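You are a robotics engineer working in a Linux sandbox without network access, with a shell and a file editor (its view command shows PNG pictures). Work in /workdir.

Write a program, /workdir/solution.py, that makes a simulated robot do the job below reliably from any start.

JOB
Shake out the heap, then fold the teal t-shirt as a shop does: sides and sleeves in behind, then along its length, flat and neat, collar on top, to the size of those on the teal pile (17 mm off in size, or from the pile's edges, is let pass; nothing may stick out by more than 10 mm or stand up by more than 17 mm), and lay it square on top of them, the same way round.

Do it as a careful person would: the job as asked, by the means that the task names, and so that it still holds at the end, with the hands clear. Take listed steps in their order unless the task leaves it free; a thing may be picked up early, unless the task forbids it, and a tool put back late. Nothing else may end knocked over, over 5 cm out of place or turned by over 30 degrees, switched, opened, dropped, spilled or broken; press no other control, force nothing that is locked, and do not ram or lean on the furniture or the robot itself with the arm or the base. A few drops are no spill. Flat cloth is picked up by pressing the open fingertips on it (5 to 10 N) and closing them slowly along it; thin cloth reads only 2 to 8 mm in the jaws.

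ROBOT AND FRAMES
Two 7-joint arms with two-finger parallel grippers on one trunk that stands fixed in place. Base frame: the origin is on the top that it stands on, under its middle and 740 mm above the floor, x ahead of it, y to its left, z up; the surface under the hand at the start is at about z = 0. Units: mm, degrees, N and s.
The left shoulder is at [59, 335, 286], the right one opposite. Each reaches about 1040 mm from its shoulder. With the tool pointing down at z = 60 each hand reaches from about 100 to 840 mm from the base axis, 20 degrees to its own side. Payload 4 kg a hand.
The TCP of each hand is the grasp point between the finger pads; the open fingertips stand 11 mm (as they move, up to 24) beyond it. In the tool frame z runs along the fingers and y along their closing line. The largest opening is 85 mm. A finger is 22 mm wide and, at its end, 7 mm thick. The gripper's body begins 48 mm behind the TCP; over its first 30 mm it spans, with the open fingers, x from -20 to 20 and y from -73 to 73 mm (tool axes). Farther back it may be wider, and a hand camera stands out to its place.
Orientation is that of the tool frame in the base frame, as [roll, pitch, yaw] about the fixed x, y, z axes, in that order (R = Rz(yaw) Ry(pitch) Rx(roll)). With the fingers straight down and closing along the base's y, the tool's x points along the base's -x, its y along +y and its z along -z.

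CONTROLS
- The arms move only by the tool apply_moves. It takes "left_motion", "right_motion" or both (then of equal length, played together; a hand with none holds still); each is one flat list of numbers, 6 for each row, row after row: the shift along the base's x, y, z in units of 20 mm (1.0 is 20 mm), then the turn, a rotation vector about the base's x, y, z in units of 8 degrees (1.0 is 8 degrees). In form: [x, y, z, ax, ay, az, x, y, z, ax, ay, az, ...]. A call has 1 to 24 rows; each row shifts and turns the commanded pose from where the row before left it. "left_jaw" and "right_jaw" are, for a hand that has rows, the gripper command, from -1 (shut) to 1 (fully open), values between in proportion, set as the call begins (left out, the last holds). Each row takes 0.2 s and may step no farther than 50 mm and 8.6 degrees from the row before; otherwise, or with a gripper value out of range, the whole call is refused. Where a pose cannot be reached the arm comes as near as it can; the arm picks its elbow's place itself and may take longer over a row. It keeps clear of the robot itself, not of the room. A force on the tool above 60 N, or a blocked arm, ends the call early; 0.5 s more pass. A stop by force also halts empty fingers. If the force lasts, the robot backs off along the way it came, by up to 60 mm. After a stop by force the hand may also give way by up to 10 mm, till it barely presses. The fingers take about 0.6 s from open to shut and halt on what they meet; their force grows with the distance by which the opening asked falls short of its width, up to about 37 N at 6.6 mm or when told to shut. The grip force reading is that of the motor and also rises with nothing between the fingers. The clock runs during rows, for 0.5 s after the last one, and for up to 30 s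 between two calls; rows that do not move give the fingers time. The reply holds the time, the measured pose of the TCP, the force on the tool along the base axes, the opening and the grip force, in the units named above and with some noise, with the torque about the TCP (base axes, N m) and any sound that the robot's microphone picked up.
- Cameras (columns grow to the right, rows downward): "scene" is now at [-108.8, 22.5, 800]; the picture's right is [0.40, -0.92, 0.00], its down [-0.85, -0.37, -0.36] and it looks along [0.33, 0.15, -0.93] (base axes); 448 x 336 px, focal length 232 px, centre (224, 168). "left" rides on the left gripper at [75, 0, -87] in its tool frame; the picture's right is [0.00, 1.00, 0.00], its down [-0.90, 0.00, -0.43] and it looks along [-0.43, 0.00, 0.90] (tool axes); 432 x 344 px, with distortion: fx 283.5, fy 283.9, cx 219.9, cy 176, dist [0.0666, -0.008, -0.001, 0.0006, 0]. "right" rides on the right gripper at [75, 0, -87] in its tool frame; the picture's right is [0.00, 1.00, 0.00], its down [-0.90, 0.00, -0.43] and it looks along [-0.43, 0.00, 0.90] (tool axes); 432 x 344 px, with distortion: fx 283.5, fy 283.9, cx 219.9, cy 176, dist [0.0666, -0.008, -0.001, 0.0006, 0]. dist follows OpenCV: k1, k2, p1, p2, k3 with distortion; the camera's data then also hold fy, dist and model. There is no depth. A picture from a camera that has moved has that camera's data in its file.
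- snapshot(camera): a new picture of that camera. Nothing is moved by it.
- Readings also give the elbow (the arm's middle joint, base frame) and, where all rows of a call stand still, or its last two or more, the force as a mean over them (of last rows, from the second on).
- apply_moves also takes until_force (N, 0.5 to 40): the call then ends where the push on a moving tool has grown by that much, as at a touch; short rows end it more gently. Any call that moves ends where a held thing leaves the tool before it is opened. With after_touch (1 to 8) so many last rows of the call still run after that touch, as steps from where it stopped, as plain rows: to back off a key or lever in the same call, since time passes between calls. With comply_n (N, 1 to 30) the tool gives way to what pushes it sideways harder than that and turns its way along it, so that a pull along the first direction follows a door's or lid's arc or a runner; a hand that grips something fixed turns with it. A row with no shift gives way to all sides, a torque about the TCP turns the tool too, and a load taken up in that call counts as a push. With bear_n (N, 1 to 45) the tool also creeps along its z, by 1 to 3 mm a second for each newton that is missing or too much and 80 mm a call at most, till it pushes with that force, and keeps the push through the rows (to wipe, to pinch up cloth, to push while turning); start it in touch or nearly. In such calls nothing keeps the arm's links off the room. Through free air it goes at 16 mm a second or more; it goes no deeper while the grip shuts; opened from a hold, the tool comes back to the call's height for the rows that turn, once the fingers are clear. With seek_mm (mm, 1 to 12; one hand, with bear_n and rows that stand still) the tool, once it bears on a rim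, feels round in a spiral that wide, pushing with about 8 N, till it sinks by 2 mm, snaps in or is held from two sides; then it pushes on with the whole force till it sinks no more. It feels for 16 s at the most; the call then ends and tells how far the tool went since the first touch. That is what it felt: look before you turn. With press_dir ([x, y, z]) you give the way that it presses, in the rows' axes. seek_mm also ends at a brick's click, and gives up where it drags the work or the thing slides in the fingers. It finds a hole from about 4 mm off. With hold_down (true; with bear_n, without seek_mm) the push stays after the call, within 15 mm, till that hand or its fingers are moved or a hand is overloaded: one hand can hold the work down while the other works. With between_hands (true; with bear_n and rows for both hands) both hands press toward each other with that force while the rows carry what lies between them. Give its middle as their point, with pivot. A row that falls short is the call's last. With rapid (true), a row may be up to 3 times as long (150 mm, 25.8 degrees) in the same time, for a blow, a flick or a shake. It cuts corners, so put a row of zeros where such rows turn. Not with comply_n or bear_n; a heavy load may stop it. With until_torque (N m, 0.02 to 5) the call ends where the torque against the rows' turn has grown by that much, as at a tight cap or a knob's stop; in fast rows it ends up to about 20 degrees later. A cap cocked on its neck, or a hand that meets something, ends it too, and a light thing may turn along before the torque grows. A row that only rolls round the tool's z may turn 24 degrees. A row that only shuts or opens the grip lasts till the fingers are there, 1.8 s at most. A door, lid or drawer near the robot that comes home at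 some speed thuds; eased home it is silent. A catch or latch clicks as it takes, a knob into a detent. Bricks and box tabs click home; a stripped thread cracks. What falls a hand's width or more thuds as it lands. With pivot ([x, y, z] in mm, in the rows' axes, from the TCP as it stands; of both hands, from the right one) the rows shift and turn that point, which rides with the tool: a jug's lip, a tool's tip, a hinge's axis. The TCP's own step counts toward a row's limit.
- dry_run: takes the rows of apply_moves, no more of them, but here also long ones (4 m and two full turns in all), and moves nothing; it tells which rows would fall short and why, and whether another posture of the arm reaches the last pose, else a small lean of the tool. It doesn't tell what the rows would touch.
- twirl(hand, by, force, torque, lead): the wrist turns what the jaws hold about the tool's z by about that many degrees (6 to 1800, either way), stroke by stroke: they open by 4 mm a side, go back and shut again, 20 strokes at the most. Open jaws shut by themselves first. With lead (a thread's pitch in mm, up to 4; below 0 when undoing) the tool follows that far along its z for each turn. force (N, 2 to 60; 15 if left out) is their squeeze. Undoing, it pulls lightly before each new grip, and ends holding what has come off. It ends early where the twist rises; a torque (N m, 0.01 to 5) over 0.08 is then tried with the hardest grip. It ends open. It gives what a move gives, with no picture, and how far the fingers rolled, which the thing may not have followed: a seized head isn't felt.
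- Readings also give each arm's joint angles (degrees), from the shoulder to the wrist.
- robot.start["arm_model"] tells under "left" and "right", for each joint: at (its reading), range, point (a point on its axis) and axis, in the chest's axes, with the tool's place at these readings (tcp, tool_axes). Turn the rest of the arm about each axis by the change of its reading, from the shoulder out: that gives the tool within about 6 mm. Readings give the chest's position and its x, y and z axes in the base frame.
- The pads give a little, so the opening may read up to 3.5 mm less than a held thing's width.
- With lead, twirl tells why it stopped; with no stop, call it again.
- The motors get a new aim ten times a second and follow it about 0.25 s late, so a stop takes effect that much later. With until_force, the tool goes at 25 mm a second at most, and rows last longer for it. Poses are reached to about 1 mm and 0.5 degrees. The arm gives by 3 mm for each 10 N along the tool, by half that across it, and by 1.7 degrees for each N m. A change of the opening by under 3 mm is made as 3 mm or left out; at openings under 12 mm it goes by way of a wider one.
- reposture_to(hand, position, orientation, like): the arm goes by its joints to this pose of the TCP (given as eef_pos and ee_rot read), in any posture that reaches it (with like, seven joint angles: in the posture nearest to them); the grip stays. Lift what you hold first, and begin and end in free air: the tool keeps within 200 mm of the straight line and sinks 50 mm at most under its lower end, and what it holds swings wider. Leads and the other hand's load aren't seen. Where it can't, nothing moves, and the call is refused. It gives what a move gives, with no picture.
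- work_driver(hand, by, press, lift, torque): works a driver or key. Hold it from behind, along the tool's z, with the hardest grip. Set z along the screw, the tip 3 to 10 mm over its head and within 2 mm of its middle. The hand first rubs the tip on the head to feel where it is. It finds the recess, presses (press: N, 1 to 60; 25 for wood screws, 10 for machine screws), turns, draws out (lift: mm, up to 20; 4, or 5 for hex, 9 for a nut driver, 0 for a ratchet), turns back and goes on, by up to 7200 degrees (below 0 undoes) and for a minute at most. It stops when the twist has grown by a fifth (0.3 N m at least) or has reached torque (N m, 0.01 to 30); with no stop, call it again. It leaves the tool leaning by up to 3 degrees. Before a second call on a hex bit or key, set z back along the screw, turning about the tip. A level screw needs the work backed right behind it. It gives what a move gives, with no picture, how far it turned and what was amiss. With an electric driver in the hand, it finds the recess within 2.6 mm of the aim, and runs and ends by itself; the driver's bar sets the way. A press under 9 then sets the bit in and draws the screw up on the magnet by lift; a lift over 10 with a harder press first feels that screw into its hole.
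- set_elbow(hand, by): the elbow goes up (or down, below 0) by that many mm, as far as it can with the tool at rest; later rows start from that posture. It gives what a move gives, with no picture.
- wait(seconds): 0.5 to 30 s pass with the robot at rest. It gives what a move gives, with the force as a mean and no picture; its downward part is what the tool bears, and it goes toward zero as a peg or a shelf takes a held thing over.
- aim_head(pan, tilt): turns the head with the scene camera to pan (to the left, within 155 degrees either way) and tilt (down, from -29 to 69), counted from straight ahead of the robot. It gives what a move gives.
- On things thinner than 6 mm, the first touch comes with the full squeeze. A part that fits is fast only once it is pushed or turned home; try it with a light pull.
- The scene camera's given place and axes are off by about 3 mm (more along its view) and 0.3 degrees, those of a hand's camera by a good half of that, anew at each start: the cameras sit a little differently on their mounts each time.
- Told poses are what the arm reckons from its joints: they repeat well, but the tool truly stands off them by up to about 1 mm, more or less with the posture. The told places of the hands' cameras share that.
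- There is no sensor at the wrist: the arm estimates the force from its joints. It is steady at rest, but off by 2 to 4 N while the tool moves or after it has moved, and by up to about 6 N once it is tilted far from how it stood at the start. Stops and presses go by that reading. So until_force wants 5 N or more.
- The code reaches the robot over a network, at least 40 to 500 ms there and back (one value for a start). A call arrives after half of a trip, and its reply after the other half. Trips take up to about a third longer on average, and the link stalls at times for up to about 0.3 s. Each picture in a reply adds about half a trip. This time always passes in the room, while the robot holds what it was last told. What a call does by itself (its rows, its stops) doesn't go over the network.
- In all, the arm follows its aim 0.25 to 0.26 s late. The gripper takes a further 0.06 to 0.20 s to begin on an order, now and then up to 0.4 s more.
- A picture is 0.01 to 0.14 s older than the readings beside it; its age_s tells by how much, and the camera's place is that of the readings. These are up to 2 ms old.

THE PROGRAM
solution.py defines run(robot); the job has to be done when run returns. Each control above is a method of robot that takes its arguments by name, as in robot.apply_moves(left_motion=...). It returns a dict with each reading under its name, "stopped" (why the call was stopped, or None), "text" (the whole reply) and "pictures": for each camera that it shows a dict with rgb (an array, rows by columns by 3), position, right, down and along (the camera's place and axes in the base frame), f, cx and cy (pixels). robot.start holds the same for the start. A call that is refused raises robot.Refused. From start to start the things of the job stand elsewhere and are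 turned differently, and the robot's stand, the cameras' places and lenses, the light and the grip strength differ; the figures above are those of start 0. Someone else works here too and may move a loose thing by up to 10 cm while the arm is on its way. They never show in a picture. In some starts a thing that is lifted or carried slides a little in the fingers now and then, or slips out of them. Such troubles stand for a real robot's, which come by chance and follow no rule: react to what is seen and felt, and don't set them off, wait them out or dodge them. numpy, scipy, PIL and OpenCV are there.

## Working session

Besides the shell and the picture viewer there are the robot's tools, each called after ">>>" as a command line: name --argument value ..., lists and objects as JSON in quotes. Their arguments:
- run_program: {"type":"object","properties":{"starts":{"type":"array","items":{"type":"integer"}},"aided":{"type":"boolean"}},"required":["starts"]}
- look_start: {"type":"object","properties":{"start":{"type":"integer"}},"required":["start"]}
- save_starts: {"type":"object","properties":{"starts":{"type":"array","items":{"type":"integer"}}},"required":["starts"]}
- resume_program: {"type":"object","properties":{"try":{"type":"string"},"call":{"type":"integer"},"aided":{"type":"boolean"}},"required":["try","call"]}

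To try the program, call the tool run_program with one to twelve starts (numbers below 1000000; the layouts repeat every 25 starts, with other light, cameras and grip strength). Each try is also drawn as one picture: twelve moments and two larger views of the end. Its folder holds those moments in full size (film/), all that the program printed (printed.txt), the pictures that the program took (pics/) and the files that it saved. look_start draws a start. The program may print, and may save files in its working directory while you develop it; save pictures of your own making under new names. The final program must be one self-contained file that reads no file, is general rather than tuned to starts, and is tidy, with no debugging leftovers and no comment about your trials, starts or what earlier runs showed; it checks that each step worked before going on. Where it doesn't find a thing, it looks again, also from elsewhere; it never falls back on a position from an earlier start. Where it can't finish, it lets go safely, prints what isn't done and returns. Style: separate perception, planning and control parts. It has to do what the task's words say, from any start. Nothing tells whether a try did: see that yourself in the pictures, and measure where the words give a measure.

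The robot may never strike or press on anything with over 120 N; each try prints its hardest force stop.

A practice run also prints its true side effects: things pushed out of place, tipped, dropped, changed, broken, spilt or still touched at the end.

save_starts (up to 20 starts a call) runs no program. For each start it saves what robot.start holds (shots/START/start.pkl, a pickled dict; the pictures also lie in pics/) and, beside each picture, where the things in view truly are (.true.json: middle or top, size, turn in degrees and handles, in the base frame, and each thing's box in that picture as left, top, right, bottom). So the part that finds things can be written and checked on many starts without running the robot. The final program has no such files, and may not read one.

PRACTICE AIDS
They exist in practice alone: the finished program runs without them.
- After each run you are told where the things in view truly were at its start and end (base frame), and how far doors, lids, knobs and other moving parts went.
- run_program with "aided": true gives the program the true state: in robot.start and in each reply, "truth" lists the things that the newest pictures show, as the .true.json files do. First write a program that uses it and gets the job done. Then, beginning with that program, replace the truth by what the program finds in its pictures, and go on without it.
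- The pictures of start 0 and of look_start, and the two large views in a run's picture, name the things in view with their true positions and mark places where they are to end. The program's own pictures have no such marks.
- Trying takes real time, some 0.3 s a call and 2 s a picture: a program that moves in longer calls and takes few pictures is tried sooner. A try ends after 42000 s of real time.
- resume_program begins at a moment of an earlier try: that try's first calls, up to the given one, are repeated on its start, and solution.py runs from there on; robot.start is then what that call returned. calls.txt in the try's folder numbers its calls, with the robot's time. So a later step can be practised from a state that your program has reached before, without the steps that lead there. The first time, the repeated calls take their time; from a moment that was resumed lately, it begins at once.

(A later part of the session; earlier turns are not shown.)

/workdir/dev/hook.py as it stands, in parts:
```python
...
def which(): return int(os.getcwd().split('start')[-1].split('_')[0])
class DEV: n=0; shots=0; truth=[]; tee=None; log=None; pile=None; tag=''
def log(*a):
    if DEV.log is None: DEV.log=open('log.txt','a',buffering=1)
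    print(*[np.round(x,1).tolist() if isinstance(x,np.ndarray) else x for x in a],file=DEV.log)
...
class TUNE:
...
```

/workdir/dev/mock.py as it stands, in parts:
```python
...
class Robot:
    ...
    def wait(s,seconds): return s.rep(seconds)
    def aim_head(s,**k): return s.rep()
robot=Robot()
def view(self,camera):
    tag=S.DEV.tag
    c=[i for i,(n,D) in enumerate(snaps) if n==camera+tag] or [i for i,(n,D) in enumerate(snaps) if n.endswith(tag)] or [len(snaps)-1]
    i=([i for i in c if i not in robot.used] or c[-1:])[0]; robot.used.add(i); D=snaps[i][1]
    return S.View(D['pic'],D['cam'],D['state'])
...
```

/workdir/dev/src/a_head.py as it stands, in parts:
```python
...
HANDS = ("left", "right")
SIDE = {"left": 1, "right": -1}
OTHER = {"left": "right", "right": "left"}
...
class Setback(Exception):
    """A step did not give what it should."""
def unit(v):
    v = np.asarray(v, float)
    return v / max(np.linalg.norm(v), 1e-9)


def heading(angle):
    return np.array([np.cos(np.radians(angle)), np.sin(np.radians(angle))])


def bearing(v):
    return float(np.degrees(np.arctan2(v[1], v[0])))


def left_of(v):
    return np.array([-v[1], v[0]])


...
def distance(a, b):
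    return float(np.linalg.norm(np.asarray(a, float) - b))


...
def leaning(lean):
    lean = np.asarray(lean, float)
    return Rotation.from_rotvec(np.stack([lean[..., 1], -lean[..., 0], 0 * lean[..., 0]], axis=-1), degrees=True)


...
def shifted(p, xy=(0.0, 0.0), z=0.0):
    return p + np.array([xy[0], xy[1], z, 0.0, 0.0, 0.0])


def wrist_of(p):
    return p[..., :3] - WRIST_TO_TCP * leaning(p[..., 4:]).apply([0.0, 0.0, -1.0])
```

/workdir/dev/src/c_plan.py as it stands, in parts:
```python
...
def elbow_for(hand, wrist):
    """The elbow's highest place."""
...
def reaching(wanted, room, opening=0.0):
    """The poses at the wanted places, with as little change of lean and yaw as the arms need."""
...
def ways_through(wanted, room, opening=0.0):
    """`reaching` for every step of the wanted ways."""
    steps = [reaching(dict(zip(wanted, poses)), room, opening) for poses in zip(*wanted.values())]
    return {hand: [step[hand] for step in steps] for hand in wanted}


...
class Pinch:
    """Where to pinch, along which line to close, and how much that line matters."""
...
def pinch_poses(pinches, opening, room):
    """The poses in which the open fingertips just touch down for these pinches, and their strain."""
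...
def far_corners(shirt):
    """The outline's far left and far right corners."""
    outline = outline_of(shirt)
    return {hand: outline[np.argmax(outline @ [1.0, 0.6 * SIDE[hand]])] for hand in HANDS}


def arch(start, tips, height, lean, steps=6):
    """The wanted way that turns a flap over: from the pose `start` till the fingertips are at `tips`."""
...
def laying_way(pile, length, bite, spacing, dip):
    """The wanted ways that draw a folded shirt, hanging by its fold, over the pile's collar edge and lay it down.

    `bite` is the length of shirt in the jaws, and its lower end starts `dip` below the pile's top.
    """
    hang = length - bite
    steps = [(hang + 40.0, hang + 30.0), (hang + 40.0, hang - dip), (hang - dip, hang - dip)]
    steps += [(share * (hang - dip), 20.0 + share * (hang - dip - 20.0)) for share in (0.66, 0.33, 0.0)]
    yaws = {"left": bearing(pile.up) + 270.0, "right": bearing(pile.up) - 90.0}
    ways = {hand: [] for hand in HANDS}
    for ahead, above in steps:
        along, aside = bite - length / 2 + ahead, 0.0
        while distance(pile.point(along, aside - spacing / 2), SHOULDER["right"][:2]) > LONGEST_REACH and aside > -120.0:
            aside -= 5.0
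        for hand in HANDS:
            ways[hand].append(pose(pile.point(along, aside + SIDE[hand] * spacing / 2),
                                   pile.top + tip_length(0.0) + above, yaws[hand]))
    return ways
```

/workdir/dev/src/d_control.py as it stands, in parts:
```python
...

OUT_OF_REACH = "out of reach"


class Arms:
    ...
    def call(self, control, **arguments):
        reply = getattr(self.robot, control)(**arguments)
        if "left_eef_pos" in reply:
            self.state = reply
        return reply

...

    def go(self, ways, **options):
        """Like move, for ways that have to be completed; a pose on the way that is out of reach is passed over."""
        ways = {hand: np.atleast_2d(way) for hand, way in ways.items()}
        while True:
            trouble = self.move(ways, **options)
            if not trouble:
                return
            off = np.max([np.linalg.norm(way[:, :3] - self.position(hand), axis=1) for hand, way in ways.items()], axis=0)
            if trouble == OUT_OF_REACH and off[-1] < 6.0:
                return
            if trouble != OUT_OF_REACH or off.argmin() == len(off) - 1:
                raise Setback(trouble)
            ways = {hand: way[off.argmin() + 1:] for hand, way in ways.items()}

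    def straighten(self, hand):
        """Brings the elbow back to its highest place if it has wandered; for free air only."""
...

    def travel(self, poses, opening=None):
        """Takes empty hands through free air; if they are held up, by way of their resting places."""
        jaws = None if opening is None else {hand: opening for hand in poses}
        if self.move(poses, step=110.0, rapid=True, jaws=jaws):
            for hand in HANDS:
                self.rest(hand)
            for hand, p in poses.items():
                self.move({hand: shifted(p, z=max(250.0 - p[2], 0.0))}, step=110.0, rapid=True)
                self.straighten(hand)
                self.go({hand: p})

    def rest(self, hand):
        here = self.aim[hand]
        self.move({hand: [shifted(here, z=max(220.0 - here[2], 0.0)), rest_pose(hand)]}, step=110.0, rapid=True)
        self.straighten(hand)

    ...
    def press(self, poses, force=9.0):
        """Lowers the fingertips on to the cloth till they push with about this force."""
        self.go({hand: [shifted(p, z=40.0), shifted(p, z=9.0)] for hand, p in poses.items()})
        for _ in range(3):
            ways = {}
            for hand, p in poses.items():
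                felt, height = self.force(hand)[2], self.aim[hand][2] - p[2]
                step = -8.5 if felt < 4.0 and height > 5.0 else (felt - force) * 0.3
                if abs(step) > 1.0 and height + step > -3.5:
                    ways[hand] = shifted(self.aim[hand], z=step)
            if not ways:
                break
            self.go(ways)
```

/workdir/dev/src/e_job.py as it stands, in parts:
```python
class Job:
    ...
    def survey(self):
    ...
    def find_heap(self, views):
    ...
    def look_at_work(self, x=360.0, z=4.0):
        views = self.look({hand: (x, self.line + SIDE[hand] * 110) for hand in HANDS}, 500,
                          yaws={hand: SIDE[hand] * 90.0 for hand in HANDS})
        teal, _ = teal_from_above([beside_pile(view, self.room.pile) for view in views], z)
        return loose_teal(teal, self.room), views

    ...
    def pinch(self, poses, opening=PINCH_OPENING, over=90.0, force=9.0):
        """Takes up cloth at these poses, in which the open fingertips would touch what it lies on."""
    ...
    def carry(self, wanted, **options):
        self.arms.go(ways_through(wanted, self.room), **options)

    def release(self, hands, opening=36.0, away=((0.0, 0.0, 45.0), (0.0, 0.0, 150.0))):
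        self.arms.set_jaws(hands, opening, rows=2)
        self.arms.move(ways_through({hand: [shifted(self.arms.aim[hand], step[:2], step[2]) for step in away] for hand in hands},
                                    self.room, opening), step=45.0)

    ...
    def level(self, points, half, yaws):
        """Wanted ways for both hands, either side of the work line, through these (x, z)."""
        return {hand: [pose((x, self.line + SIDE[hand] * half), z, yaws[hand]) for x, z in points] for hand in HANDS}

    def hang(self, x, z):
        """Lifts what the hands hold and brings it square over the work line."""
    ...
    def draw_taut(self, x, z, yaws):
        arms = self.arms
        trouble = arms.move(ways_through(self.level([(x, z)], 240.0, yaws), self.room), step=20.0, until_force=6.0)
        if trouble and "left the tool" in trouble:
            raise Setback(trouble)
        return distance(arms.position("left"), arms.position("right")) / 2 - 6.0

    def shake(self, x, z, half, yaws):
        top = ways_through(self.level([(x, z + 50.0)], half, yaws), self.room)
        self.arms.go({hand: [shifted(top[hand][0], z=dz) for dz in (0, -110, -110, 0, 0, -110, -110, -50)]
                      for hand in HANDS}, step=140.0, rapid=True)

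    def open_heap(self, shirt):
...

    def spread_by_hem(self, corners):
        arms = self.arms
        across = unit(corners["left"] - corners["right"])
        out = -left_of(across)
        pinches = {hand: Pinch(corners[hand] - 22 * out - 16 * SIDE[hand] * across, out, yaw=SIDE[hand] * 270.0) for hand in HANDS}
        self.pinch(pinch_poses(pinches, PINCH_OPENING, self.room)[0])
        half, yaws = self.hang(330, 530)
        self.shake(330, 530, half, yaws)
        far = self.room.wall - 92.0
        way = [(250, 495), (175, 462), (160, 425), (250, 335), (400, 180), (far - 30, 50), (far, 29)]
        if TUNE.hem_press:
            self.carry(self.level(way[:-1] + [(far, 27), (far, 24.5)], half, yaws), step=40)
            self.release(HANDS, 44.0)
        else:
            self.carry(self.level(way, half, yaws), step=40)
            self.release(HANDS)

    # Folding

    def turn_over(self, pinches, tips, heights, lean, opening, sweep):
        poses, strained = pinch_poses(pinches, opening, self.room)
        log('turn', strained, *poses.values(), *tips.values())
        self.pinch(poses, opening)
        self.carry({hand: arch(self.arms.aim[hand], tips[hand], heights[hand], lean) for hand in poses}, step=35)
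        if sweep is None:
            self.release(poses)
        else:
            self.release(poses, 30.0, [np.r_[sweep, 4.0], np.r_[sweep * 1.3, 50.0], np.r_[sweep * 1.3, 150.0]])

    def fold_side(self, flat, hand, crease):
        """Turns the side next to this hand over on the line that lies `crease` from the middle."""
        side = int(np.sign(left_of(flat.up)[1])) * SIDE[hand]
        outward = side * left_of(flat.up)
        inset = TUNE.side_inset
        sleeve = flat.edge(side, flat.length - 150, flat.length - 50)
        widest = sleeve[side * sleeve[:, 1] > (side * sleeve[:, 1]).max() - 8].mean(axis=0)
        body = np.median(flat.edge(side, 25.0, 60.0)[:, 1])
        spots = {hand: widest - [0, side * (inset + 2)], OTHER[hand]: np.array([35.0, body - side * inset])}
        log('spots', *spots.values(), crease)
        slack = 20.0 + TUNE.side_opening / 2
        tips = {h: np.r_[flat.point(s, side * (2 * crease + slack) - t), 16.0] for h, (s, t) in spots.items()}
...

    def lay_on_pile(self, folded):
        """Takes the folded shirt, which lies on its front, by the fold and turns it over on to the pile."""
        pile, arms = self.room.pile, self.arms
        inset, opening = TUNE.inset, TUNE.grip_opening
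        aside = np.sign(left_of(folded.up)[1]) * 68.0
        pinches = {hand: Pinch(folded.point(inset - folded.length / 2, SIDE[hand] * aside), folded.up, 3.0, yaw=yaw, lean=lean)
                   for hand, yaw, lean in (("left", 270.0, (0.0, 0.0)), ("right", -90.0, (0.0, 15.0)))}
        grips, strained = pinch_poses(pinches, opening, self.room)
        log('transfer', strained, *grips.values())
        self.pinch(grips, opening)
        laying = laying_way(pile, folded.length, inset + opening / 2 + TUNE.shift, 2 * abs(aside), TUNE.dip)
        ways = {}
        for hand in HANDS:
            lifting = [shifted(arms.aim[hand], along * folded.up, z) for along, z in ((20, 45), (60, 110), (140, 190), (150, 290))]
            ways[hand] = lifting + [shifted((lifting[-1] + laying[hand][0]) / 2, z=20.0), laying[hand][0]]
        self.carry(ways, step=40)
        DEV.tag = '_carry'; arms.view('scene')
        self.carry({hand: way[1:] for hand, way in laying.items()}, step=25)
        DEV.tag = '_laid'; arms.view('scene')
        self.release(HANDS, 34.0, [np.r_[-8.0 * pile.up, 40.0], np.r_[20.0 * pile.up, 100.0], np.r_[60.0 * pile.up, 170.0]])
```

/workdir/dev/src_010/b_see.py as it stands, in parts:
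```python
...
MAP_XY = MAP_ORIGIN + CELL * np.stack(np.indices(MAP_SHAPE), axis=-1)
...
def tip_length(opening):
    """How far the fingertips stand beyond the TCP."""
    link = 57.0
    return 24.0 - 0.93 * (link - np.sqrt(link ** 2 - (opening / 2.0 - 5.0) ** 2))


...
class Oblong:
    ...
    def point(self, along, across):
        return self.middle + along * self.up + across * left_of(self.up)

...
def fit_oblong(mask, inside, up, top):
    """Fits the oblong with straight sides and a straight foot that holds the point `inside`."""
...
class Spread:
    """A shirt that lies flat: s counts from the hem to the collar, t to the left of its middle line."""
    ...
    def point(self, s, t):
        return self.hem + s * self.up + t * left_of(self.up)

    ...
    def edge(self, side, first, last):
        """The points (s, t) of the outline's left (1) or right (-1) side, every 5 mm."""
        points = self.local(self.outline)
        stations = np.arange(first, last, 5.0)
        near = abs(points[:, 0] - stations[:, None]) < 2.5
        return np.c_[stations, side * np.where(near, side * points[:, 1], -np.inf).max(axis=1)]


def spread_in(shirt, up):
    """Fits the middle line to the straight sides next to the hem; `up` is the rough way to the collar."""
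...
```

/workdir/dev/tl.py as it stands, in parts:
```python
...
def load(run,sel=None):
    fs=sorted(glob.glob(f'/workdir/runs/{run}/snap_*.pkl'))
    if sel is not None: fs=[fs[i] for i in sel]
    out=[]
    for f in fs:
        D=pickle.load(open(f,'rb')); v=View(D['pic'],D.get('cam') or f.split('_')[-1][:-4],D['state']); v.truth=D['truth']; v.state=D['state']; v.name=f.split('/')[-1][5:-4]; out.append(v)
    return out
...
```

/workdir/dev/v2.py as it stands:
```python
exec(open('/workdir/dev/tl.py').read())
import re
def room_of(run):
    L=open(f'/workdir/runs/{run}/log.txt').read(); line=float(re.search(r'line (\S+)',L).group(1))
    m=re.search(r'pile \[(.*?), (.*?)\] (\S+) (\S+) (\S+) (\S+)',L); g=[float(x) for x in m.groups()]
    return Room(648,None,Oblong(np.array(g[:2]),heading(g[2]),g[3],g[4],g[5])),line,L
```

View /tmp/m.png

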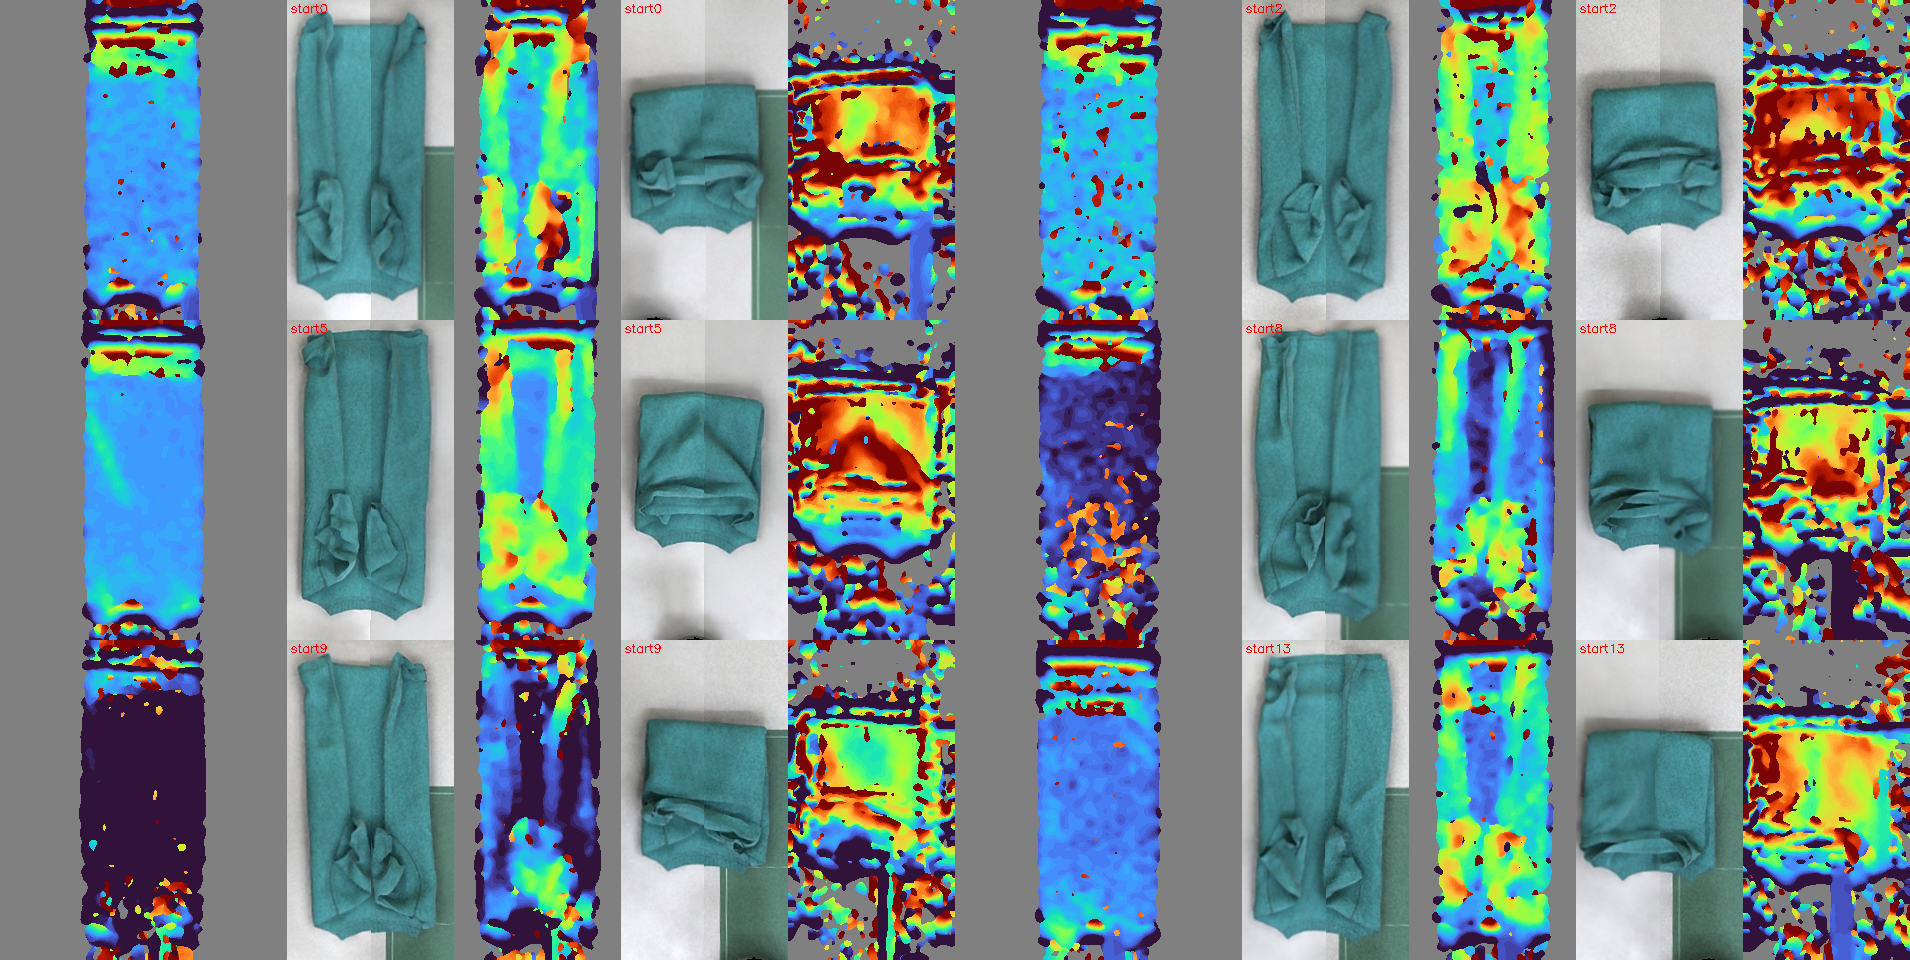

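```bash
cd /workdir; for s in 4 6 13 7; do echo == $s; grep -E "^\[|^turn|^transfer|^spots" runs/013_start$s/log.txt | cut -c1-400 | tail -$([ $s = 4 ] && echo 8 || echo 5); done; grep -E "^\[" runs/013_start0/log.txt | cut -c1-150 | tail -19 | head -12
```

```text
== 4
[126] t=290.8 r=4 L[353, 124, 276] F[0, 1, 0] w85.2 q[29, 7, 76] | R[353, -153, 276] F[-1, 0, 1] w85.2 q[24, 7, 81]
transfer 0.0 [383.3, 43.2, 21.6, 263.4, -0.0, -0.0] [368.0, -89.7, 24.1, -96.6, 2.4, 20.9]
[129] t=294.6 r=9 L[383, 43, 222] F[0, 1, 0] w44.4 q[90, 95, -74] | R[368, -90, 224] F[1, 1, 1] w44.0 q[27, 4, 78]
[130] t=299.5 r=13 L[384, 43, 222] F[-1, 0, 1] w44.4 q[42, 1, -124] | R[368, -90, 224] F[1, 1, 1] w44.0 q[27, 4, 78]
[131] t=300.5 r=3 L[383, 44, 111] F[-1, 0, 2] w44.4 q[42, 1, -124] | R[368, -90, 113] F[0, -1, 0] w44.0 q[20, -3, 97]
[132] t=301.6 r=16 L[383, 44, 31] F[-1, 1, 4] w44.9 q[41, 0, -123] | R[368, -90, 33] F[0, 0, 2] w44.4 q[8, -20, 116]
[133] t=302.4 r=26 L[383, 43, 28] F[-2, 2, 15] w46.1 q[41, 0, -122] | R[366, -89, 29] F[-2, 0, 15] w46.4 q[7, -21, 116]
[134] t=304.4 r=79 L[384, 43, 30] F[-2, 1, 6] w44.9 q[41, 0, -122] | R[368, -89, 30] F[0, -1, 4] w45.2 q[6, -22, 116]   ! ['stopped in row 1 (right hand): the held thing left the tool; the commanded pose is now the measured one']
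== 6
[120] t=254.2 r=34 L[364, 156, 29] F[0, 3, 13] w44.8 q[30, 1, -119] | R[368, 24, 31] F[-1, -2, 13] w45.1 q[25, -16, 83]
[121] t=255.1 r=29 L[363, 156, 29] F[0, 3, 12] w44.8 q[30, 1, -119] | R[368, 24, 31] F[-1, -1, 8] w44.8 q[25, -16, 83]
[122] t=257.7 r=111 L[365, 155, 31] F[0, 1, 13] w8.4 q[30, 0, -121] | R[369, 24, 33] F[0, 0, 12] w8.4 q[26, -16, 83]
[123] t=263.9 r=224 L[255, 671, 274] F[1, 0, 0] w8.0 q[65, 101, -75] | R[292, 540, 275] F[1, 0, 0] w8.0 q[71, -6, 35]
[125] t=268.8 r=230 L[68, 617, 107] F[3, 1, 3] w8.0 q[36, 107, -70] | R[110, 488, 113] F[1, 2, 2] w7.7 q[77, -11, 28]   ! ['right hand out of reach, approached as far as the arm can: row 15 (row 15: the arm would meet the other arm; short by 9.0 mm and 1.0 degrees)']
== 13
[121] t=255.4 r=26 L[382, 155, 27] F[-1, -1, 8] w51.1 q[25, 0, -107] | R[380, 24, 29] F[1, 0, 13] w50.7 q[25, -16, 79]
[122] t=256.1 r=27 L[382, 155, 27] F[-1, -1, 9] w51.5 q[25, 0, -107] | R[381, 23, 30] F[1, -1, 10] w50.7 q[25, -16, 79]
[123] t=258.1 r=85 L[386, 154, 32] F[1, -3, 17] w7.4 q[25, 0, -107] | R[381, 24, 32] F[2, 0, 16] w7.0 q[25, -17, 80]
[124] t=265.0 r=239 L[242, 662, 292] F[2, -1, 1] w7.0 q[62, 106, -69] | R[287, 533, 292] F[2, -1, 0] w6.2 q[76, -1, 29]
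[126] t=269.4 r=153 L[48, 593, 114] F[2, -2, 2] w7.0 q[32, 113, -59] | R[105, 469, 126] F[0, 0, 2] w6.2 q[76, -15, 30]   ! ['right hand out of reach, approached as far as the arm can: row 14 (row 14: the arm would meet the other arm; short by 19.0 mm and 2.0 degrees)']
== 7
[97] t=230.5 r=11 L[533, -323, 38] F[0, -1, 1] w23.9 q[58, 3, -31] | R[295, -363, 34] F[0, 1, -2] w24.4 q[-7, 0, 5]
[98] t=231.3 r=20 L[533, -322, 28] F[0, -1, 4] w23.9 q[58, 3, -31] | R[296, -363, 28] F[-2, 0, 6] w24.4 q[-7, 0, 6]
[99] t=232.1 r=20 L[532, -322, 28] F[-1, 0, 5] w23.9 q[58, 3, -31] | R[296, -363, 28] F[-1, 0, 7] w24.4 q[-7, 0, 6]
[100] t=232.9 r=21 L[532, -322, 28] F[-1, 0, 5] w23.9 q[58, 3, -31] | R[296, -363, 28] F[-2, 0, 7] w24.4 q[-7, 0, 6]
[101] t=235.1 r=63 L[532, -322, 28] F[0, -1, 4] w0.0 q[58, 3, -31] | R[296, -363, 28] F[-1, 2, 5] w2.0 q[-7, 0, 6]
[119] t=270.0 r=3 L[384, 5, 110] F[-2, -2, 0] w56.4 q[43, 0, -129] | R[382, -124, 112] F[1, 1, 1] w55.9 q[11, -6, 104]
[120] t=271.3 r=16 L[384, 5, 30] F[-2, 0, 6] w56.4 q[43, 0, -128] | R[382, -124, 31] F[0, 1, 2] w55.9 q[3, -16, 118]
[121] t=272.2 r=31 L[384, 5, 30] F[-2, 0, 6] w56.4 q[43, 0, -127] | R[380, -124, 27] F[-2, 1, 13] w57.1 q[3, -17, 118]
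[122] t=273.0 r=27 L[384, 5, 30] F[-2, 0, 6] w56.4 q[43, 0, -127] | R[380, -124, 26] F[-3, 1, 11] w57.6 q[3, -17, 118]
[123] t=273.9 r=23 L[385, 5, 30] F[-1, 0, 6] w56.8 q[43, 0, -127] | R[381, -124, 26] F[-2, 2, 10] w57.6 q[3, -17, 118]
[124] t=280.2 r=282 L[386, 4, 33] F[-3, -1, 12] w7.1 q[43, 0, -128] | R[384, -125, 32] F[0, 0, 21] w8.0 q[3, -17, 118]
[125] t=285.7 r=217 L[380, 397, 276] F[-1, -3, 0] w6.5 q[19, 40, -82] | R[422, 268, 274] F[-1, 0, 0] w7.7 q[49, -15, 50]
[127] t=290.3 r=173 L[180, 331, 96] F[1, -2, 12] w6.0 q[9, 41, -51] | R[222, 204, 97] F[1, 3, 6] w8.0 q[65, -11, 30]
[129] t=293.0 r=120 L[178, 330, 95] F[-1, -2, 5] w35.2 q[9, 41, -51] | R[221, 202, 94] F[0, 0, 1] w34.0 q[65, -11, 30]
[130] t=294.9 r=46 L[236, 350, 264] F[-2, -2, 0] w34.0 q[20, 47, -76] | R[278, 220, 264] F[0, 1, 0] w34.0 q[60, -13, 36]
[131] t=298.1 r=6 L[235, 350, 264] F[-1, -2, 0] w34.0 q[20, 47, -76] | R[341, -519, 379] F[0, 1, 0] w34.0 q[5, 43, 17]
[132] t=301.6 r=6 L[235, 350, 264] F[-2, -2, 0] w34.0 q[20, 47, -76] | R[340, -520, 380] F[0, 1, 0] w34.0 q[-24, 10, 15]
```

```bash
cd /workdir; cat > dev/v5.py <<'EOF'
exec(open('/workdir/dev/v2.py').read())
def tee(v):
    t=[t for t in v.truth or [] if t['name']=='teal t-shirt']; return t[0] if t else None
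for run in sys.argv[1:]:
    room,line,L=room_of(run); fs=sorted(glob.glob(f'/workdir/runs/{run}/snap_*.pkl')); out=[]; seen=set()
    for f in fs:
        tag=f[:-4].split('_')[-1]
        if tag in seen or tag not in ('lay2','side2','sidepat','fold','end','pat','pat2'): continue
        D=pickle.load(open(f,'rb')); t=[t for t in D['truth'] or [] if t['name']=='teal t-shirt']
        if not t: continue
        seen.add(tag); t=t[0]; n=np.array(t['neck'][:2]); up=unit(n-t['centre'][:2])
        if tag in('end','pat','pat2'):
            P=[q for q in D['truth'] if q['name']=='folded teal t-shirt' and q['centre'][2]>45]
            if P: o=np.array(P[0]['centre'][:2]); up=heading(P[0]['yaw']+90)
            else: o,up=room.pile.middle,room.pile.up
        else: o=n
        loc=lambda k:np.round((np.array(k[:2])-o)@np.c_[up,left_of(up)]).astype(int).tolist()
        s=' '.join('%d,%d'%tuple(loc(k)) for k in t['own_corners'][:4 if tag=='lay2' else 2])
        if tag in('end','pat','pat2'): s+=' box '+' '.join('%d,%d'%tuple(loc(k)) for k in t['corners'])+' n %d,%d'%tuple(loc(t['neck']))
        out.append(f"{tag}[{s} z{t['top_z']:.0f}]")
    print(run[9:],*out)
EOF
python3 dev/v5.py 013_start{0,1,2,3,4,5,6,7,8,9,11,13}
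```

```text
0 lay2[-381,-153 -389,142 -106,156 -114,-130 z27] side2[-406,-60 -398,89 z43] fold[-108,-53 -32,92 z54] end[78,105 78,-91 box -84,-100 110,-94 104,104 -102,81 n 120,5 z97]
1 lay2[-404,-148 -388,136 -103,152 -124,-176 z31] side2[-412,-62 -410,59 z36] fold[-82,-71 -55,64 z55] end[67,100 76,-54 box 120,-60 99,110 -96,89 -90,-92 n 117,1 z104]
2 lay2[-396,-151 -409,148 -129,174 -115,-166 z34] side2[-401,-69 -416,67 z40] fold[-48,-80 -94,65 z54] end[79,79 91,-91 box 100,-111 106,84 -87,94 -86,-94 n 118,-13 z99]
3 lay2[-386,-136 -402,140 -120,163 -105,-158 z32] side2[-379,-82 -358,118 z46] fold[-68,-109 -39,90 z61] end[50,113 83,-58 box -84,-98 133,-68 109,89 -89,88 n 120,-8 z99]
4 lay2[-413,-137 -390,146 -123,151 -125,-191 z33] side2[-412,-79 -367,85 z38] fold[-53,-67 -32,92 z58]
5 lay2[-408,-140 -417,138 -104,162 -109,-153 z32] side2[-411,-65 -414,36 z35] fold[-34,-57 -29,44 z45] end[61,96 84,-72 box -94,-97 116,-100 115,73 -108,75 n 122,-4 z98]
6 lay2[-409,-152 -411,158 -112,160 -124,-158 z35] side2[-413,-72 -406,60 z35] fold[-72,-78 -66,55 z51]
7 lay2[-385,-157 -397,143 -106,156 -112,-166 z25]
8 lay2[-411,-146 -410,160 -111,165 -114,-181 z32] side2[-413,-38 -420,53 z33] fold[-26,-60 -19,35 z47] end[56,108 77,-24 box 116,-87 114,86 -101,86 -95,-82 n 121,-10 z104]
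9 lay2[-400,-139 -387,139 -106,166 -107,-167 z31] side2[-416,-55 -401,64 z42] fold[-84,-67 -33,46 z58] end[75,80 74,-68 box 110,-104 113,87 -87,89 -96,-84 n 120,-19 z97]
11 lay2[-403,-152 -385,141 -96,181 -98,-160 z35] side2[-403,-101 -384,75 z40] fold[-34,-74 -24,99 z56] end[105,101 78,-111 box 108,-101 100,110 -84,90 -90,-99 n 118,7 z98]
13 lay2[-387,-149 -404,136 -106,165 -103,-142 z34] side2[-398,-55 -411,59 z42] fold[-29,-81 -5,10 z45]
```

```bash
cd /workdir; for s in 0 1 2 3 4 5 6 7 8 9 11 13; do python3 - <<EOF
import re,os
L=open('runs/013_start$s/log.txt').read().split('\n')
i=[k for k,l in enumerate(L) if l.startswith('hem ')][0]
ts=[re.search(r't=(\S+)',l).group(1) for l in L[i:] if re.match(r'\[\d+\] t=',l) and re.search(r'w[0-9]\.\d',l)][:4]
print($s,ts,[f[3:-5] for f in sorted(os.listdir('runs/013_start$s/film'))][4:7])
EOF
done
```

```text
0 ['122.8', '126.7', '130.8', '136.2'] ['87', '108', '140']
1 ['102.3', '106.3', '109.7', '115.4'] ['87', '110', '148']
2 ['125.3', '128.4', '131.7', '137.1'] ['86', '106', '150']
3 ['106.0', '110.0', '113.8', '119.6'] ['90', '114', '144']
4 ['144.8', '147.8', '150.9', '156.3'] ['75', '101', '122']
5 ['134.9', '138.3', '141.9', '147.7'] ['83', '114', '138']
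6 ['108.8', '112.6', '115.9', '122.0'] ['81', '101', '116']
7 ['130.5', '134.4', '138.2', '144.5'] ['65', '92', '108']
8 ['103.8', '107.0', '110.2', '116.3'] ['78', '104', '136']
9 ['133.0', '137.3', '141.0', '147.0'] ['95', '121', '150']
11 ['127.2', '130.2', '133.5', '139.6'] ['81', '99', '140']
13 ['109.7', '113.4', '116.6', '122.1'] ['71', '91', '117']
```

```bash
cd /workdir; python3 - <<'EOF'
from PIL import Image
import glob
fs=[glob.glob(f'runs/013_start{s}/film/*_{t}s.png')[0] for s,t in ((1,110),(3,114),(5,138),(6,116),(13,117),(11,140))]
ims=[Image.open(f) for f in fs]; print(ims[0].size)
w,h=600,int(600*ims[0].height/ims[0].width)
W=Image.new('RGB',(w*3,h*2))
for i,m in enumerate(ims): W.paste(m.resize((w,h),Image.LANCZOS),(w*(i%3),h*(i//3)))
W.save('/tmp/m.png')
EOF
```

```text
(640, 400)
```

View /tmp/m.png

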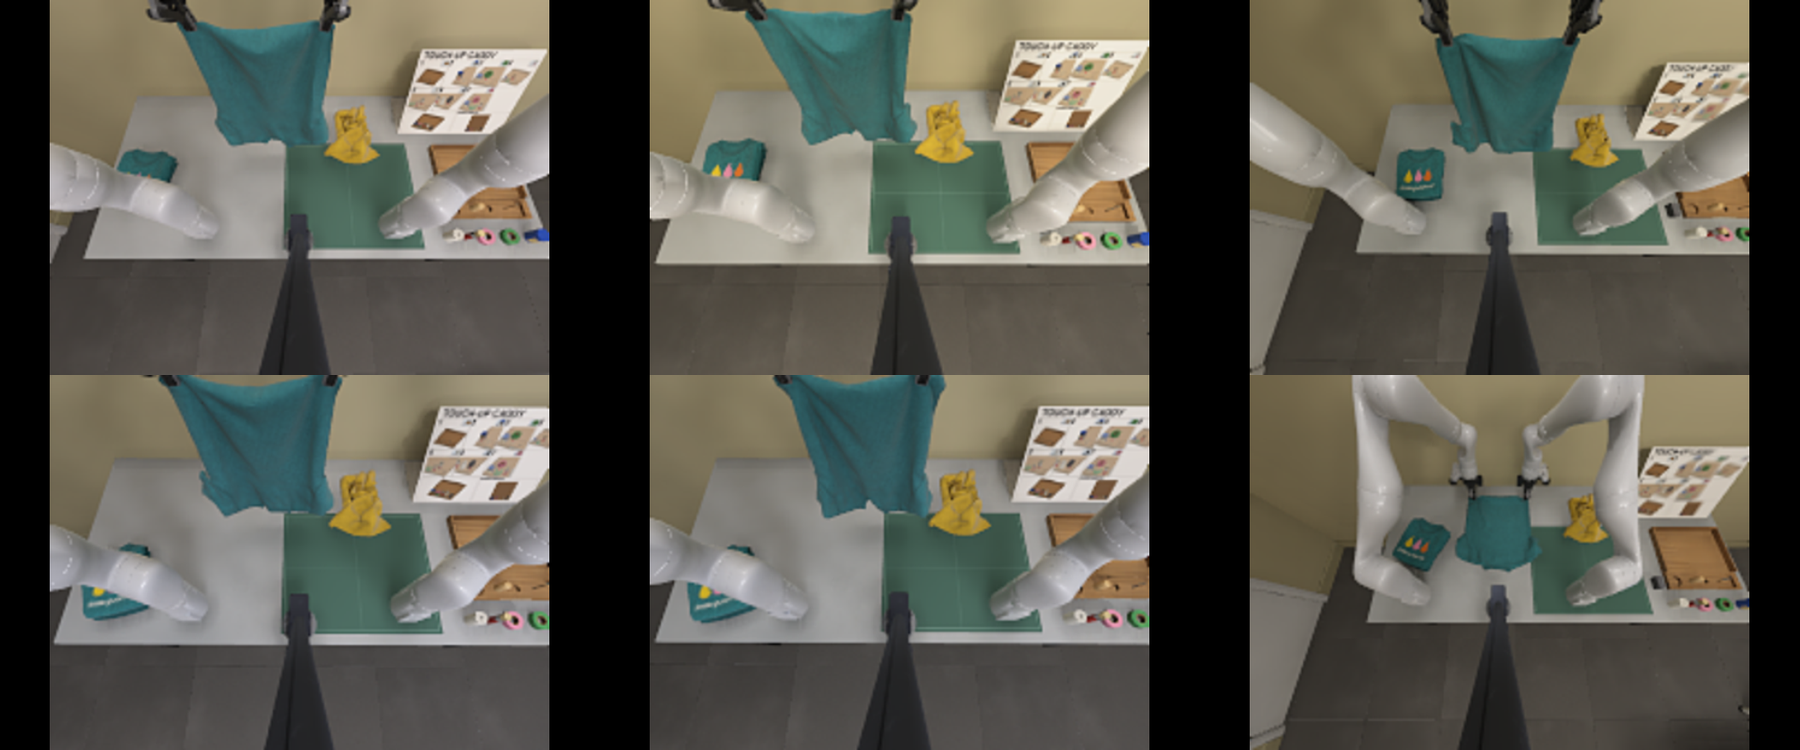

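```bash
cd /workdir; python3 - <<'EOF'
import re
p='dev/src/d_control.py'; s=open(p).read()
s=s.replace('''        self.go({hand: [shifted(p, z=40.0), shifted(p, z=9.0)] for hand, p in poses.items()})
''','''        self.go({hand: [shifted(p, z=40.0), shifted(p, z=9.0)] for hand, p in poses.items()}, holding=False)
''')
s=s.replace('''                break
            self.go(ways)
''','''                break
            self.go(ways, holding=False)
''')
s=s.replace('''    def go(self, ways, **options):''','''    def go(self, ways, holding=True, **options):''')
s=s.replace('''            if trouble == OUT_OF_REACH and off[-1] < 6.0:
                return
            if trouble != OUT_OF_REACH or off.argmin() == len(off) - 1:
                raise Setback(trouble)
''','''            passable = trouble == OUT_OF_REACH or (SLIPPED in trouble and not holding)
            if passable and off[-1] < 6.0:
                return
            if not passable or off.argmin() == len(off) - 1:
                raise Setback(trouble)
''')
s=s.replace('''OUT_OF_REACH = "out of reach"
''','''OUT_OF_REACH = "out of reach"
SLIPPED = "left the tool"
''')
s=s.replace('''    def travel(self, poses''','''    def raise_elbow(self, hand):
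        """Brings the elbow back up with the hand at rest, so also while it holds something."""
        sunk = elbow_for(hand, wrist_of(self.aim[hand]))[2] - self.state[hand + "_elbow"][2]
        if sunk > 20.0:
            try:
                self.call("set_elbow", hand=hand, by=float(sunk))
            except self.robot.Refused:
                pass

    def travel(self, poses''')
open(p,'w').write(s)

p='dev/src/e_job.py'; s=open(p).read()
a=s.index("    def spread_by_hem"); b=s.index("    def lay_on_pile")
s=s[:a]+'''    def spread_by_hem(self, corners):
        across = unit(corners["left"] - corners["right"])
        out = -left_of(across)
        if TUNE.hem_across:
            opening = 32.0
            pinches = {hand: Pinch(corners[hand] - 13 * out - 17 * SIDE[hand] * across, across, yaw=SIDE[hand] * 180.0) for hand in HANDS}
        else:
            opening = 28.0
            pinches = {hand: Pinch(corners[hand] - 13 * out - 16 * SIDE[hand] * across, out, yaw=SIDE[hand] * 270.0) for hand in HANDS}
        poses, strained = pinch_poses(pinches, opening, self.room)
        log('hemgrip', strained, *poses.values())
        self.pinch(poses, opening)
        half, yaws = self.hang(330, 530)
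        self.shake(330, 530, half, yaws)
        far = self.room.wall - 92.0
        self.carry(self.level([(250, 495), (175, 462), (160, 425), (250, 335), (400, 180), (far - 30, 55), (far, 32)], half, yaws), step=40)
        self.release(HANDS)

    # Folding

    def pat(self, hand, spots, closing, z, opening=50.0, yaw=None):
        """Presses the open fingertips down to this height at each of the spots."""
        arms = self.arms
        arms.rest(OTHER[hand])
        way = []
        for spot in spots:
            p = pinch_poses({hand: Pinch(spot, closing, 0.5, z=z, yaw=yaw)}, opening, self.room)[0][hand]
            yaw = p[3]
            way += [shifted(p, z=dz) for dz in (55.0, 14.0, 0.0, 0.0, 45.0)]
        arms.travel(reaching({hand: shifted(way[0], z=100.0)}, self.room, opening), opening)
        arms.straighten(hand)
        arms.go({hand: way + [shifted(way[-1], z=60.0)]}, holding=False, step=48.0)

    def turn_over(self, pinches, tips, heights, lean, opening):
        poses, strained = pinch_poses(pinches, opening, self.room)
        log('turn', strained, *poses.values(), *tips.values())
        self.pinch(poses, opening)
        self.carry({hand: arch(self.arms.aim[hand], tips[hand], heights[hand], lean) for hand in poses}, step=35)
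        log('end of arch', *self.arms.aim.values())
        back = leaning(lean).apply([0.0, 0.0, 45.0])
        self.release(poses, 26.0, [back, back + [0.0, 0.0, 110.0]])

    def fold_side(self, flat, hand, crease):
        """Turns the side next to this hand over; `crease` tells for each s how far from the middle."""
        side = int(np.sign(left_of(flat.up)[1])) * SIDE[hand]
        outward = side * left_of(flat.up)
        sleeve = flat.edge(side, flat.length - 150, flat.length - 50)
        widest = sleeve[side * sleeve[:, 1] > (side * sleeve[:, 1]).max() - 8].mean(axis=0)
        body = np.median(flat.edge(side, 10.0, 40.0)[:, 1] * side)
        spots = {hand: widest - [0, side * 18], OTHER[hand]: np.array([TUNE.side_s, side * min(flat.half - 18.0, body - 8.0)])}
        log('spots', *spots.values(), body, [crease(s) for s, t in spots.values()])
        tips = {h: np.r_[flat.point(s, side * (2 * crease(s) + 36.0 + 2 * max(flat.half - 18.0 - abs(t), 0.0) * 0) - t), 20.0] for h, (s, t) in spots.items()}
        self.turn_over({h: Pinch(flat.point(*spot), outward) for h, spot in spots.items()}, tips,
                       {h: 0.8 * (abs(t) - crease(s) - 10.0) for h, (s, t) in spots.items()}, outward * TUNE.side_lean, 32.0)

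    def fold_length(self, flat):
        fold = flat.length - self.room.pile.length - 13.0
        first, opening, aside = TUNE.length_grip
        last = 2 * (fold - 7.0 - opening / 4) - first
        spots = {hand: np.sign(left_of(flat.up)[1]) * SIDE[hand] * aside for hand in HANDS}
        self.turn_over({hand: Pinch(flat.point(first, t), flat.up, yaw=SIDE[hand] * 270.0) for hand, t in spots.items()},
                       {hand: np.r_[flat.point(last, t), 24.0] for hand, t in spots.items()},
                       {hand: 0.8 * (last - first) / 2 for hand in HANDS}, -12.0 * flat.up, opening)

'''+s[b:]
s=s.replace('''            ways[hand] = lifting + [shifted((lifting[-1] + laying[hand][0]) / 2, z=20.0), laying[hand][0]]
        self.carry(ways, step=40)
''','''            ways[hand] = lifting + [lifting[-1] + share * (laying[hand][0] - lifting[-1]) for share in (0.35, 0.7, 1.0)]
        ways = ways_through(ways, self.room)
        for part in (slice(0, 5), slice(5, 6), slice(6, 7)):
            arms.go({hand: way[part] for hand, way in ways.items()}, step=40)
            for hand in HANDS:
                arms.raise_elbow(hand)
''')
s=s.replace("        DEV.tag = '_carry'; arms.view('scene')\n","").replace("        DEV.tag = '_laid'; arms.view('scene')\n","")
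s=s.replace("laying_way(pile, folded.length, inset + opening / 2 + TUNE.shift, 2 * abs(aside), TUNE.dip)","laying_way(pile, folded.length, inset + opening / 2, 2 * abs(aside), TUNE.dip)")
s=s.replace('''trouble and "left the tool" in trouble''','trouble and SLIPPED in trouble')
open(p,'w').write(s)
p='dev/src/c_plan.py'; s=open(p).read()
s=s.replace("along, aside = bite - length / 2 + ahead, 0.0","along, aside = bite - 15.0 - length / 2 + ahead, 0.0")
s=s.replace("steps = [(hang + 40.0, hang + 30.0), (hang + 40.0, hang - dip), (hang - dip, hang - dip)]","steps = [(hang + 55.0, hang + 30.0), (hang + 55.0, hang - dip), (hang - dip, hang - dip)]")
s=s.replace("pile.top + tip_length(0.0) + above, yaws","pile.top + 8.0 + tip_length(0.0) + above, yaws")
open(p,'w').write(s)
EOF
cat > dev/e11.py <<'EOF'
def main(robot):
    st=which(); k=[0,1,2,3,4,5,6,7,10,12,13,14].index(st)
    job=Job(robot); arms=job.arms
    TUNE.hem_across=k%3!=2; TUNE.side_lean=[40.,57.][k%2]; TUNE.pats=(k//2)%2==0; TUNE.side_s=20.
    TUNE.length_grip=[(22.,36.,55.),(14.,30.,60.)][k//6]
    TUNE.inset,TUNE.grip_opening=[(8,48),(3,56),(12,50)][k//4]; TUNE.dip=[10,40][(k+k//2)%2]
    log('tune',TUNE.hem_across,TUNE.side_lean,TUNE.pats,TUNE.length_grip,TUNE.inset,TUNE.grip_opening,TUNE.dip)
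    views=job.survey(); room=job.room; p=room.pile
    log('pile',p.middle,bearing(p.up),p.width,p.length,p.top,'wall',room.wall,'line',job.line)
    DEV.tag='_heap'
    job.open_heap(job.find_heap(views))
    DEV.tag='_lay1'
    shirt,views=job.look_at_work()
    c=far_corners(shirt); log('hem',c['left'],c['right'],distance(c['left'],c['right']))
    job.spread_by_hem(c)
    def look(tag,z):
        DEV.tag=tag; shirt,views=job.look_at_work(z=z); f=spread_in(shirt,(-1,0)); log('flat',f.hem,bearing(f.up),f.length,f.half); return f
    flat=look('_lay2',3); W=p.width+3
    half=lambda s:W/2-9+7*s/300
    job.fold_side(flat,'left',half)
    one=look('_side1',5)
    side=int(np.sign(left_of(one.up)[1]))
    f2=Spread(flat.hem,flat.up,flat.length,flat.half,one.outline)
    e2=f2.edge(-side,60,220); slope,at0=np.polyfit(e2[:,0],e2[:,1],1)
    e0=flat.edge(-side,60,220); slope0,at00=np.polyfit(e0[:,0],e0[:,1],1)
    f2=Spread(f2.point(0,at0-at00),unit(f2.up+(slope-slope0)*left_of(f2.up)),flat.length,flat.half,one.outline)
    e1=f2.edge(side,30,flat.length-70); line=np.polyfit(e1[:,0],side*e1[:,1],1)
    log('edges',e1[::8,1],line,at0-at00,slope-slope0)
    job.fold_side(f2,'right',lambda s:half(s)+np.clip(half(s)-np.polyval(line,s),-7,7))
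    strip=look('_side2',8)
    if TUNE.pats:
        for hand in HANDS:
            sg=side*SIDE[hand]
            job.pat(hand,[strip.point(s,sg*t) for s,t in ((42,62),(140,66),(240,70),(335,66),(310,30))],strip.up,9.0,yaw=SIDE[hand]*270.)
        strip=look('_sidepat',8)
    job.fold_length(strip)
    def folded(tag):
        DEV.tag=tag; shirt,views=job.look_at_work(z=12)
        o=fit_oblong(shirt,MAP_XY[shirt].mean(axis=0),strip.up,20); log('folded',o.middle,bearing(o.up),o.width,o.length); return o
    o=folded('_fold')
    if TUNE.pats:
        job.pat('right',[o.point(a,b) for a in (55,15) for b in ((-45,45) if a>30 else (45,-45))],left_of(o.up),15.0,yaw=-180.)
        o=folded('_foldpat')
    job.lay_on_pile(o)
    def end(tag):
        DEV.tag=tag; arms.rest('right')
        for aside in ((0,0),(110,-70),(110,70),(200,0)): job.look({'left':p.middle+aside},400,towards=p.middle)
    end('_end')
    job.pat('left',[p.point(a,b) for i,a in enumerate((-85,-35,15,55)) for b in ((-45,45) if i%2 else (45,-45))],left_of(p.up),78.0,opening=44.)
    end('_pat')
    print('done')
EOF
dev/build.sh dev/e11.py; sed -i "s/^    def aim_head/    def set_elbow(s,**k): return s.rep()\n    def aim_head/; s/    tag=S.DEV.tag/    tag={'_sidepat':'_side2','_foldpat':'_fold','_pat':'_end'}.get(S.DEV.tag,S.DEV.tag)/" dev/mock.py; python3 dev/mock.py 013_start0;  python3 dev/mock.py 013_start13 | grep -E "turn|arch|hemg|rror|done|fail"
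```

```text
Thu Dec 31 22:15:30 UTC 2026
done
cpu 4 sim 185
tune True 40.0 True (22.0, 36.0, 55.0) 8 48 10
pile [258.9, 286.0] 18.094185706150768 182.0 222.5 50.02802826525243 wall 648.0 line -75.0
hem [421.8, 83.2] [454.4, -203.9] 288.9671953213112
hemgrip 0.0 [410.8, 64.8, 23.0, 186.5, -0.0, -0.0] [439.6, -188.5, 23.0, -173.5, -0.0, -0.0]
flat [574.1, -68.7] 177.88211507906607 409.4003455560468 157.34437749573624
spots [271.9, -161.0] [20.0, -139.3] 149.6001643739088 [np.float64(89.84434139630775), np.float64(83.96666666666667)]
turn 0.0 [308.4, 102.2, 23.0, 177.9, -0.0, 0.0] [559.3, 71.3, 23.0, -2.1, 0.0, -0.0] [304.4, -3.9, 20.0] [556.5, -3.4, 20.0]
end of arch [303.9, -19.2, 38.2, 177.9, 1.5, 40.0] [556.0, -18.7, 38.2, -11.1, 1.5, 40.0]
flat [576.0, -85.0] -179.97247693620707 410.0054038062569 128.03619324222402
edges [-94.5, -100.2, -100.2, -98.2, -98.0, -95.9, -96.9, -99.7] [-0.0, 98.7] -12.10381828001357 0.03416289291410168
spots [284.4, 176.5] [20.0, 139.3] 157.4673925528865 [np.float64(83.13600806297443), np.float64(76.96666666666667)]
turn 0.0 [556.2, -195.8, 23.5, -0.2, 3.0, -0.0] [287.7, -232.2, 23.5, -180.2, -3.0, 0.0] [290.1, -81.5, 20.0] [554.4, -107.1, 20.0]
end of arch [554.5, -91.8, 38.2, -0.2, -0.1, -40.0] [290.1, -66.2, 38.2, -180.2, -0.1, -40.0]
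flat [579.1, -60.0] 180.0 412.3434554060519 94.66179979076898
flat [579.1, -60.0] 180.0 412.3434554060519 94.66179979076898
turn 0.0 [557.1, -7.0, 23.1, 270.0, -0.0, -3.0] [557.1, -113.0, 23.1, -270.0, -0.0, 3.0] [279.4, -5.0, 24.0] [279.4, -115.0, 24.0]
end of arch [274.4, -5.0, 47.3, 270.0, 12.0, -6.0] [274.4, -115.0, 47.3, -270.0, 12.0, 0.0]
folded [293.7, -58.4] 179.0451587461278 190.0 220.0
folded [293.7, -58.4] 179.0451587461278 190.0 220.0
transfer 0.0 [396.7, 5.8, 21.5, 269.0, -0.0, -3.0] [394.5, -125.6, 23.5, -91.0, 0.3, 21.0]

done
hemgrip 0.0 [445.8, 215.1, 23.0, 182.1, -0.0, -0.0] [454.2, -18.7, 23.0, -177.9, -0.0, -0.0]
turn 0.0 [298.9, 240.8, 23.5, 177.1, -3.0, 0.2] [579.3, 202.2, 24.4, -2.9, 9.0, -0.5] [295.2, 127.7, 20.0] [571.2, 125.2, 20.0]
end of arch [294.4, 112.4, 38.2, 177.1, 2.0, 39.9] [570.4, 109.9, 38.2, -2.9, 2.0, 39.9]
turn 0.0 [565.4, -67.7, 23.0, -1.3, 0.0, -0.0] [266.5, -93.4, 23.0, -181.3, -0.0, 0.0] [269.6, 48.6, 20.0] [567.4, 23.6, 20.0]
end of arch [567.8, 38.9, 38.2, 13.8, -0.9, -40.0] [270.0, 63.8, 38.2, -181.3, -3.0, -36.0]
turn 0.0 [585.2, 124.9, 24.2, 296.0, 2.6, -5.4] [575.4, 8.3, 23.2, -274.0, 0.0, 0.0] [251.2, 151.0, 24.0] [243.0, 31.3, 24.0]
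end of arch [246.3, 151.4, 47.3, 292.2, 0.0, 0.0] [238.0, 31.6, 47.3, -263.4, 12.0, 0.0]
```

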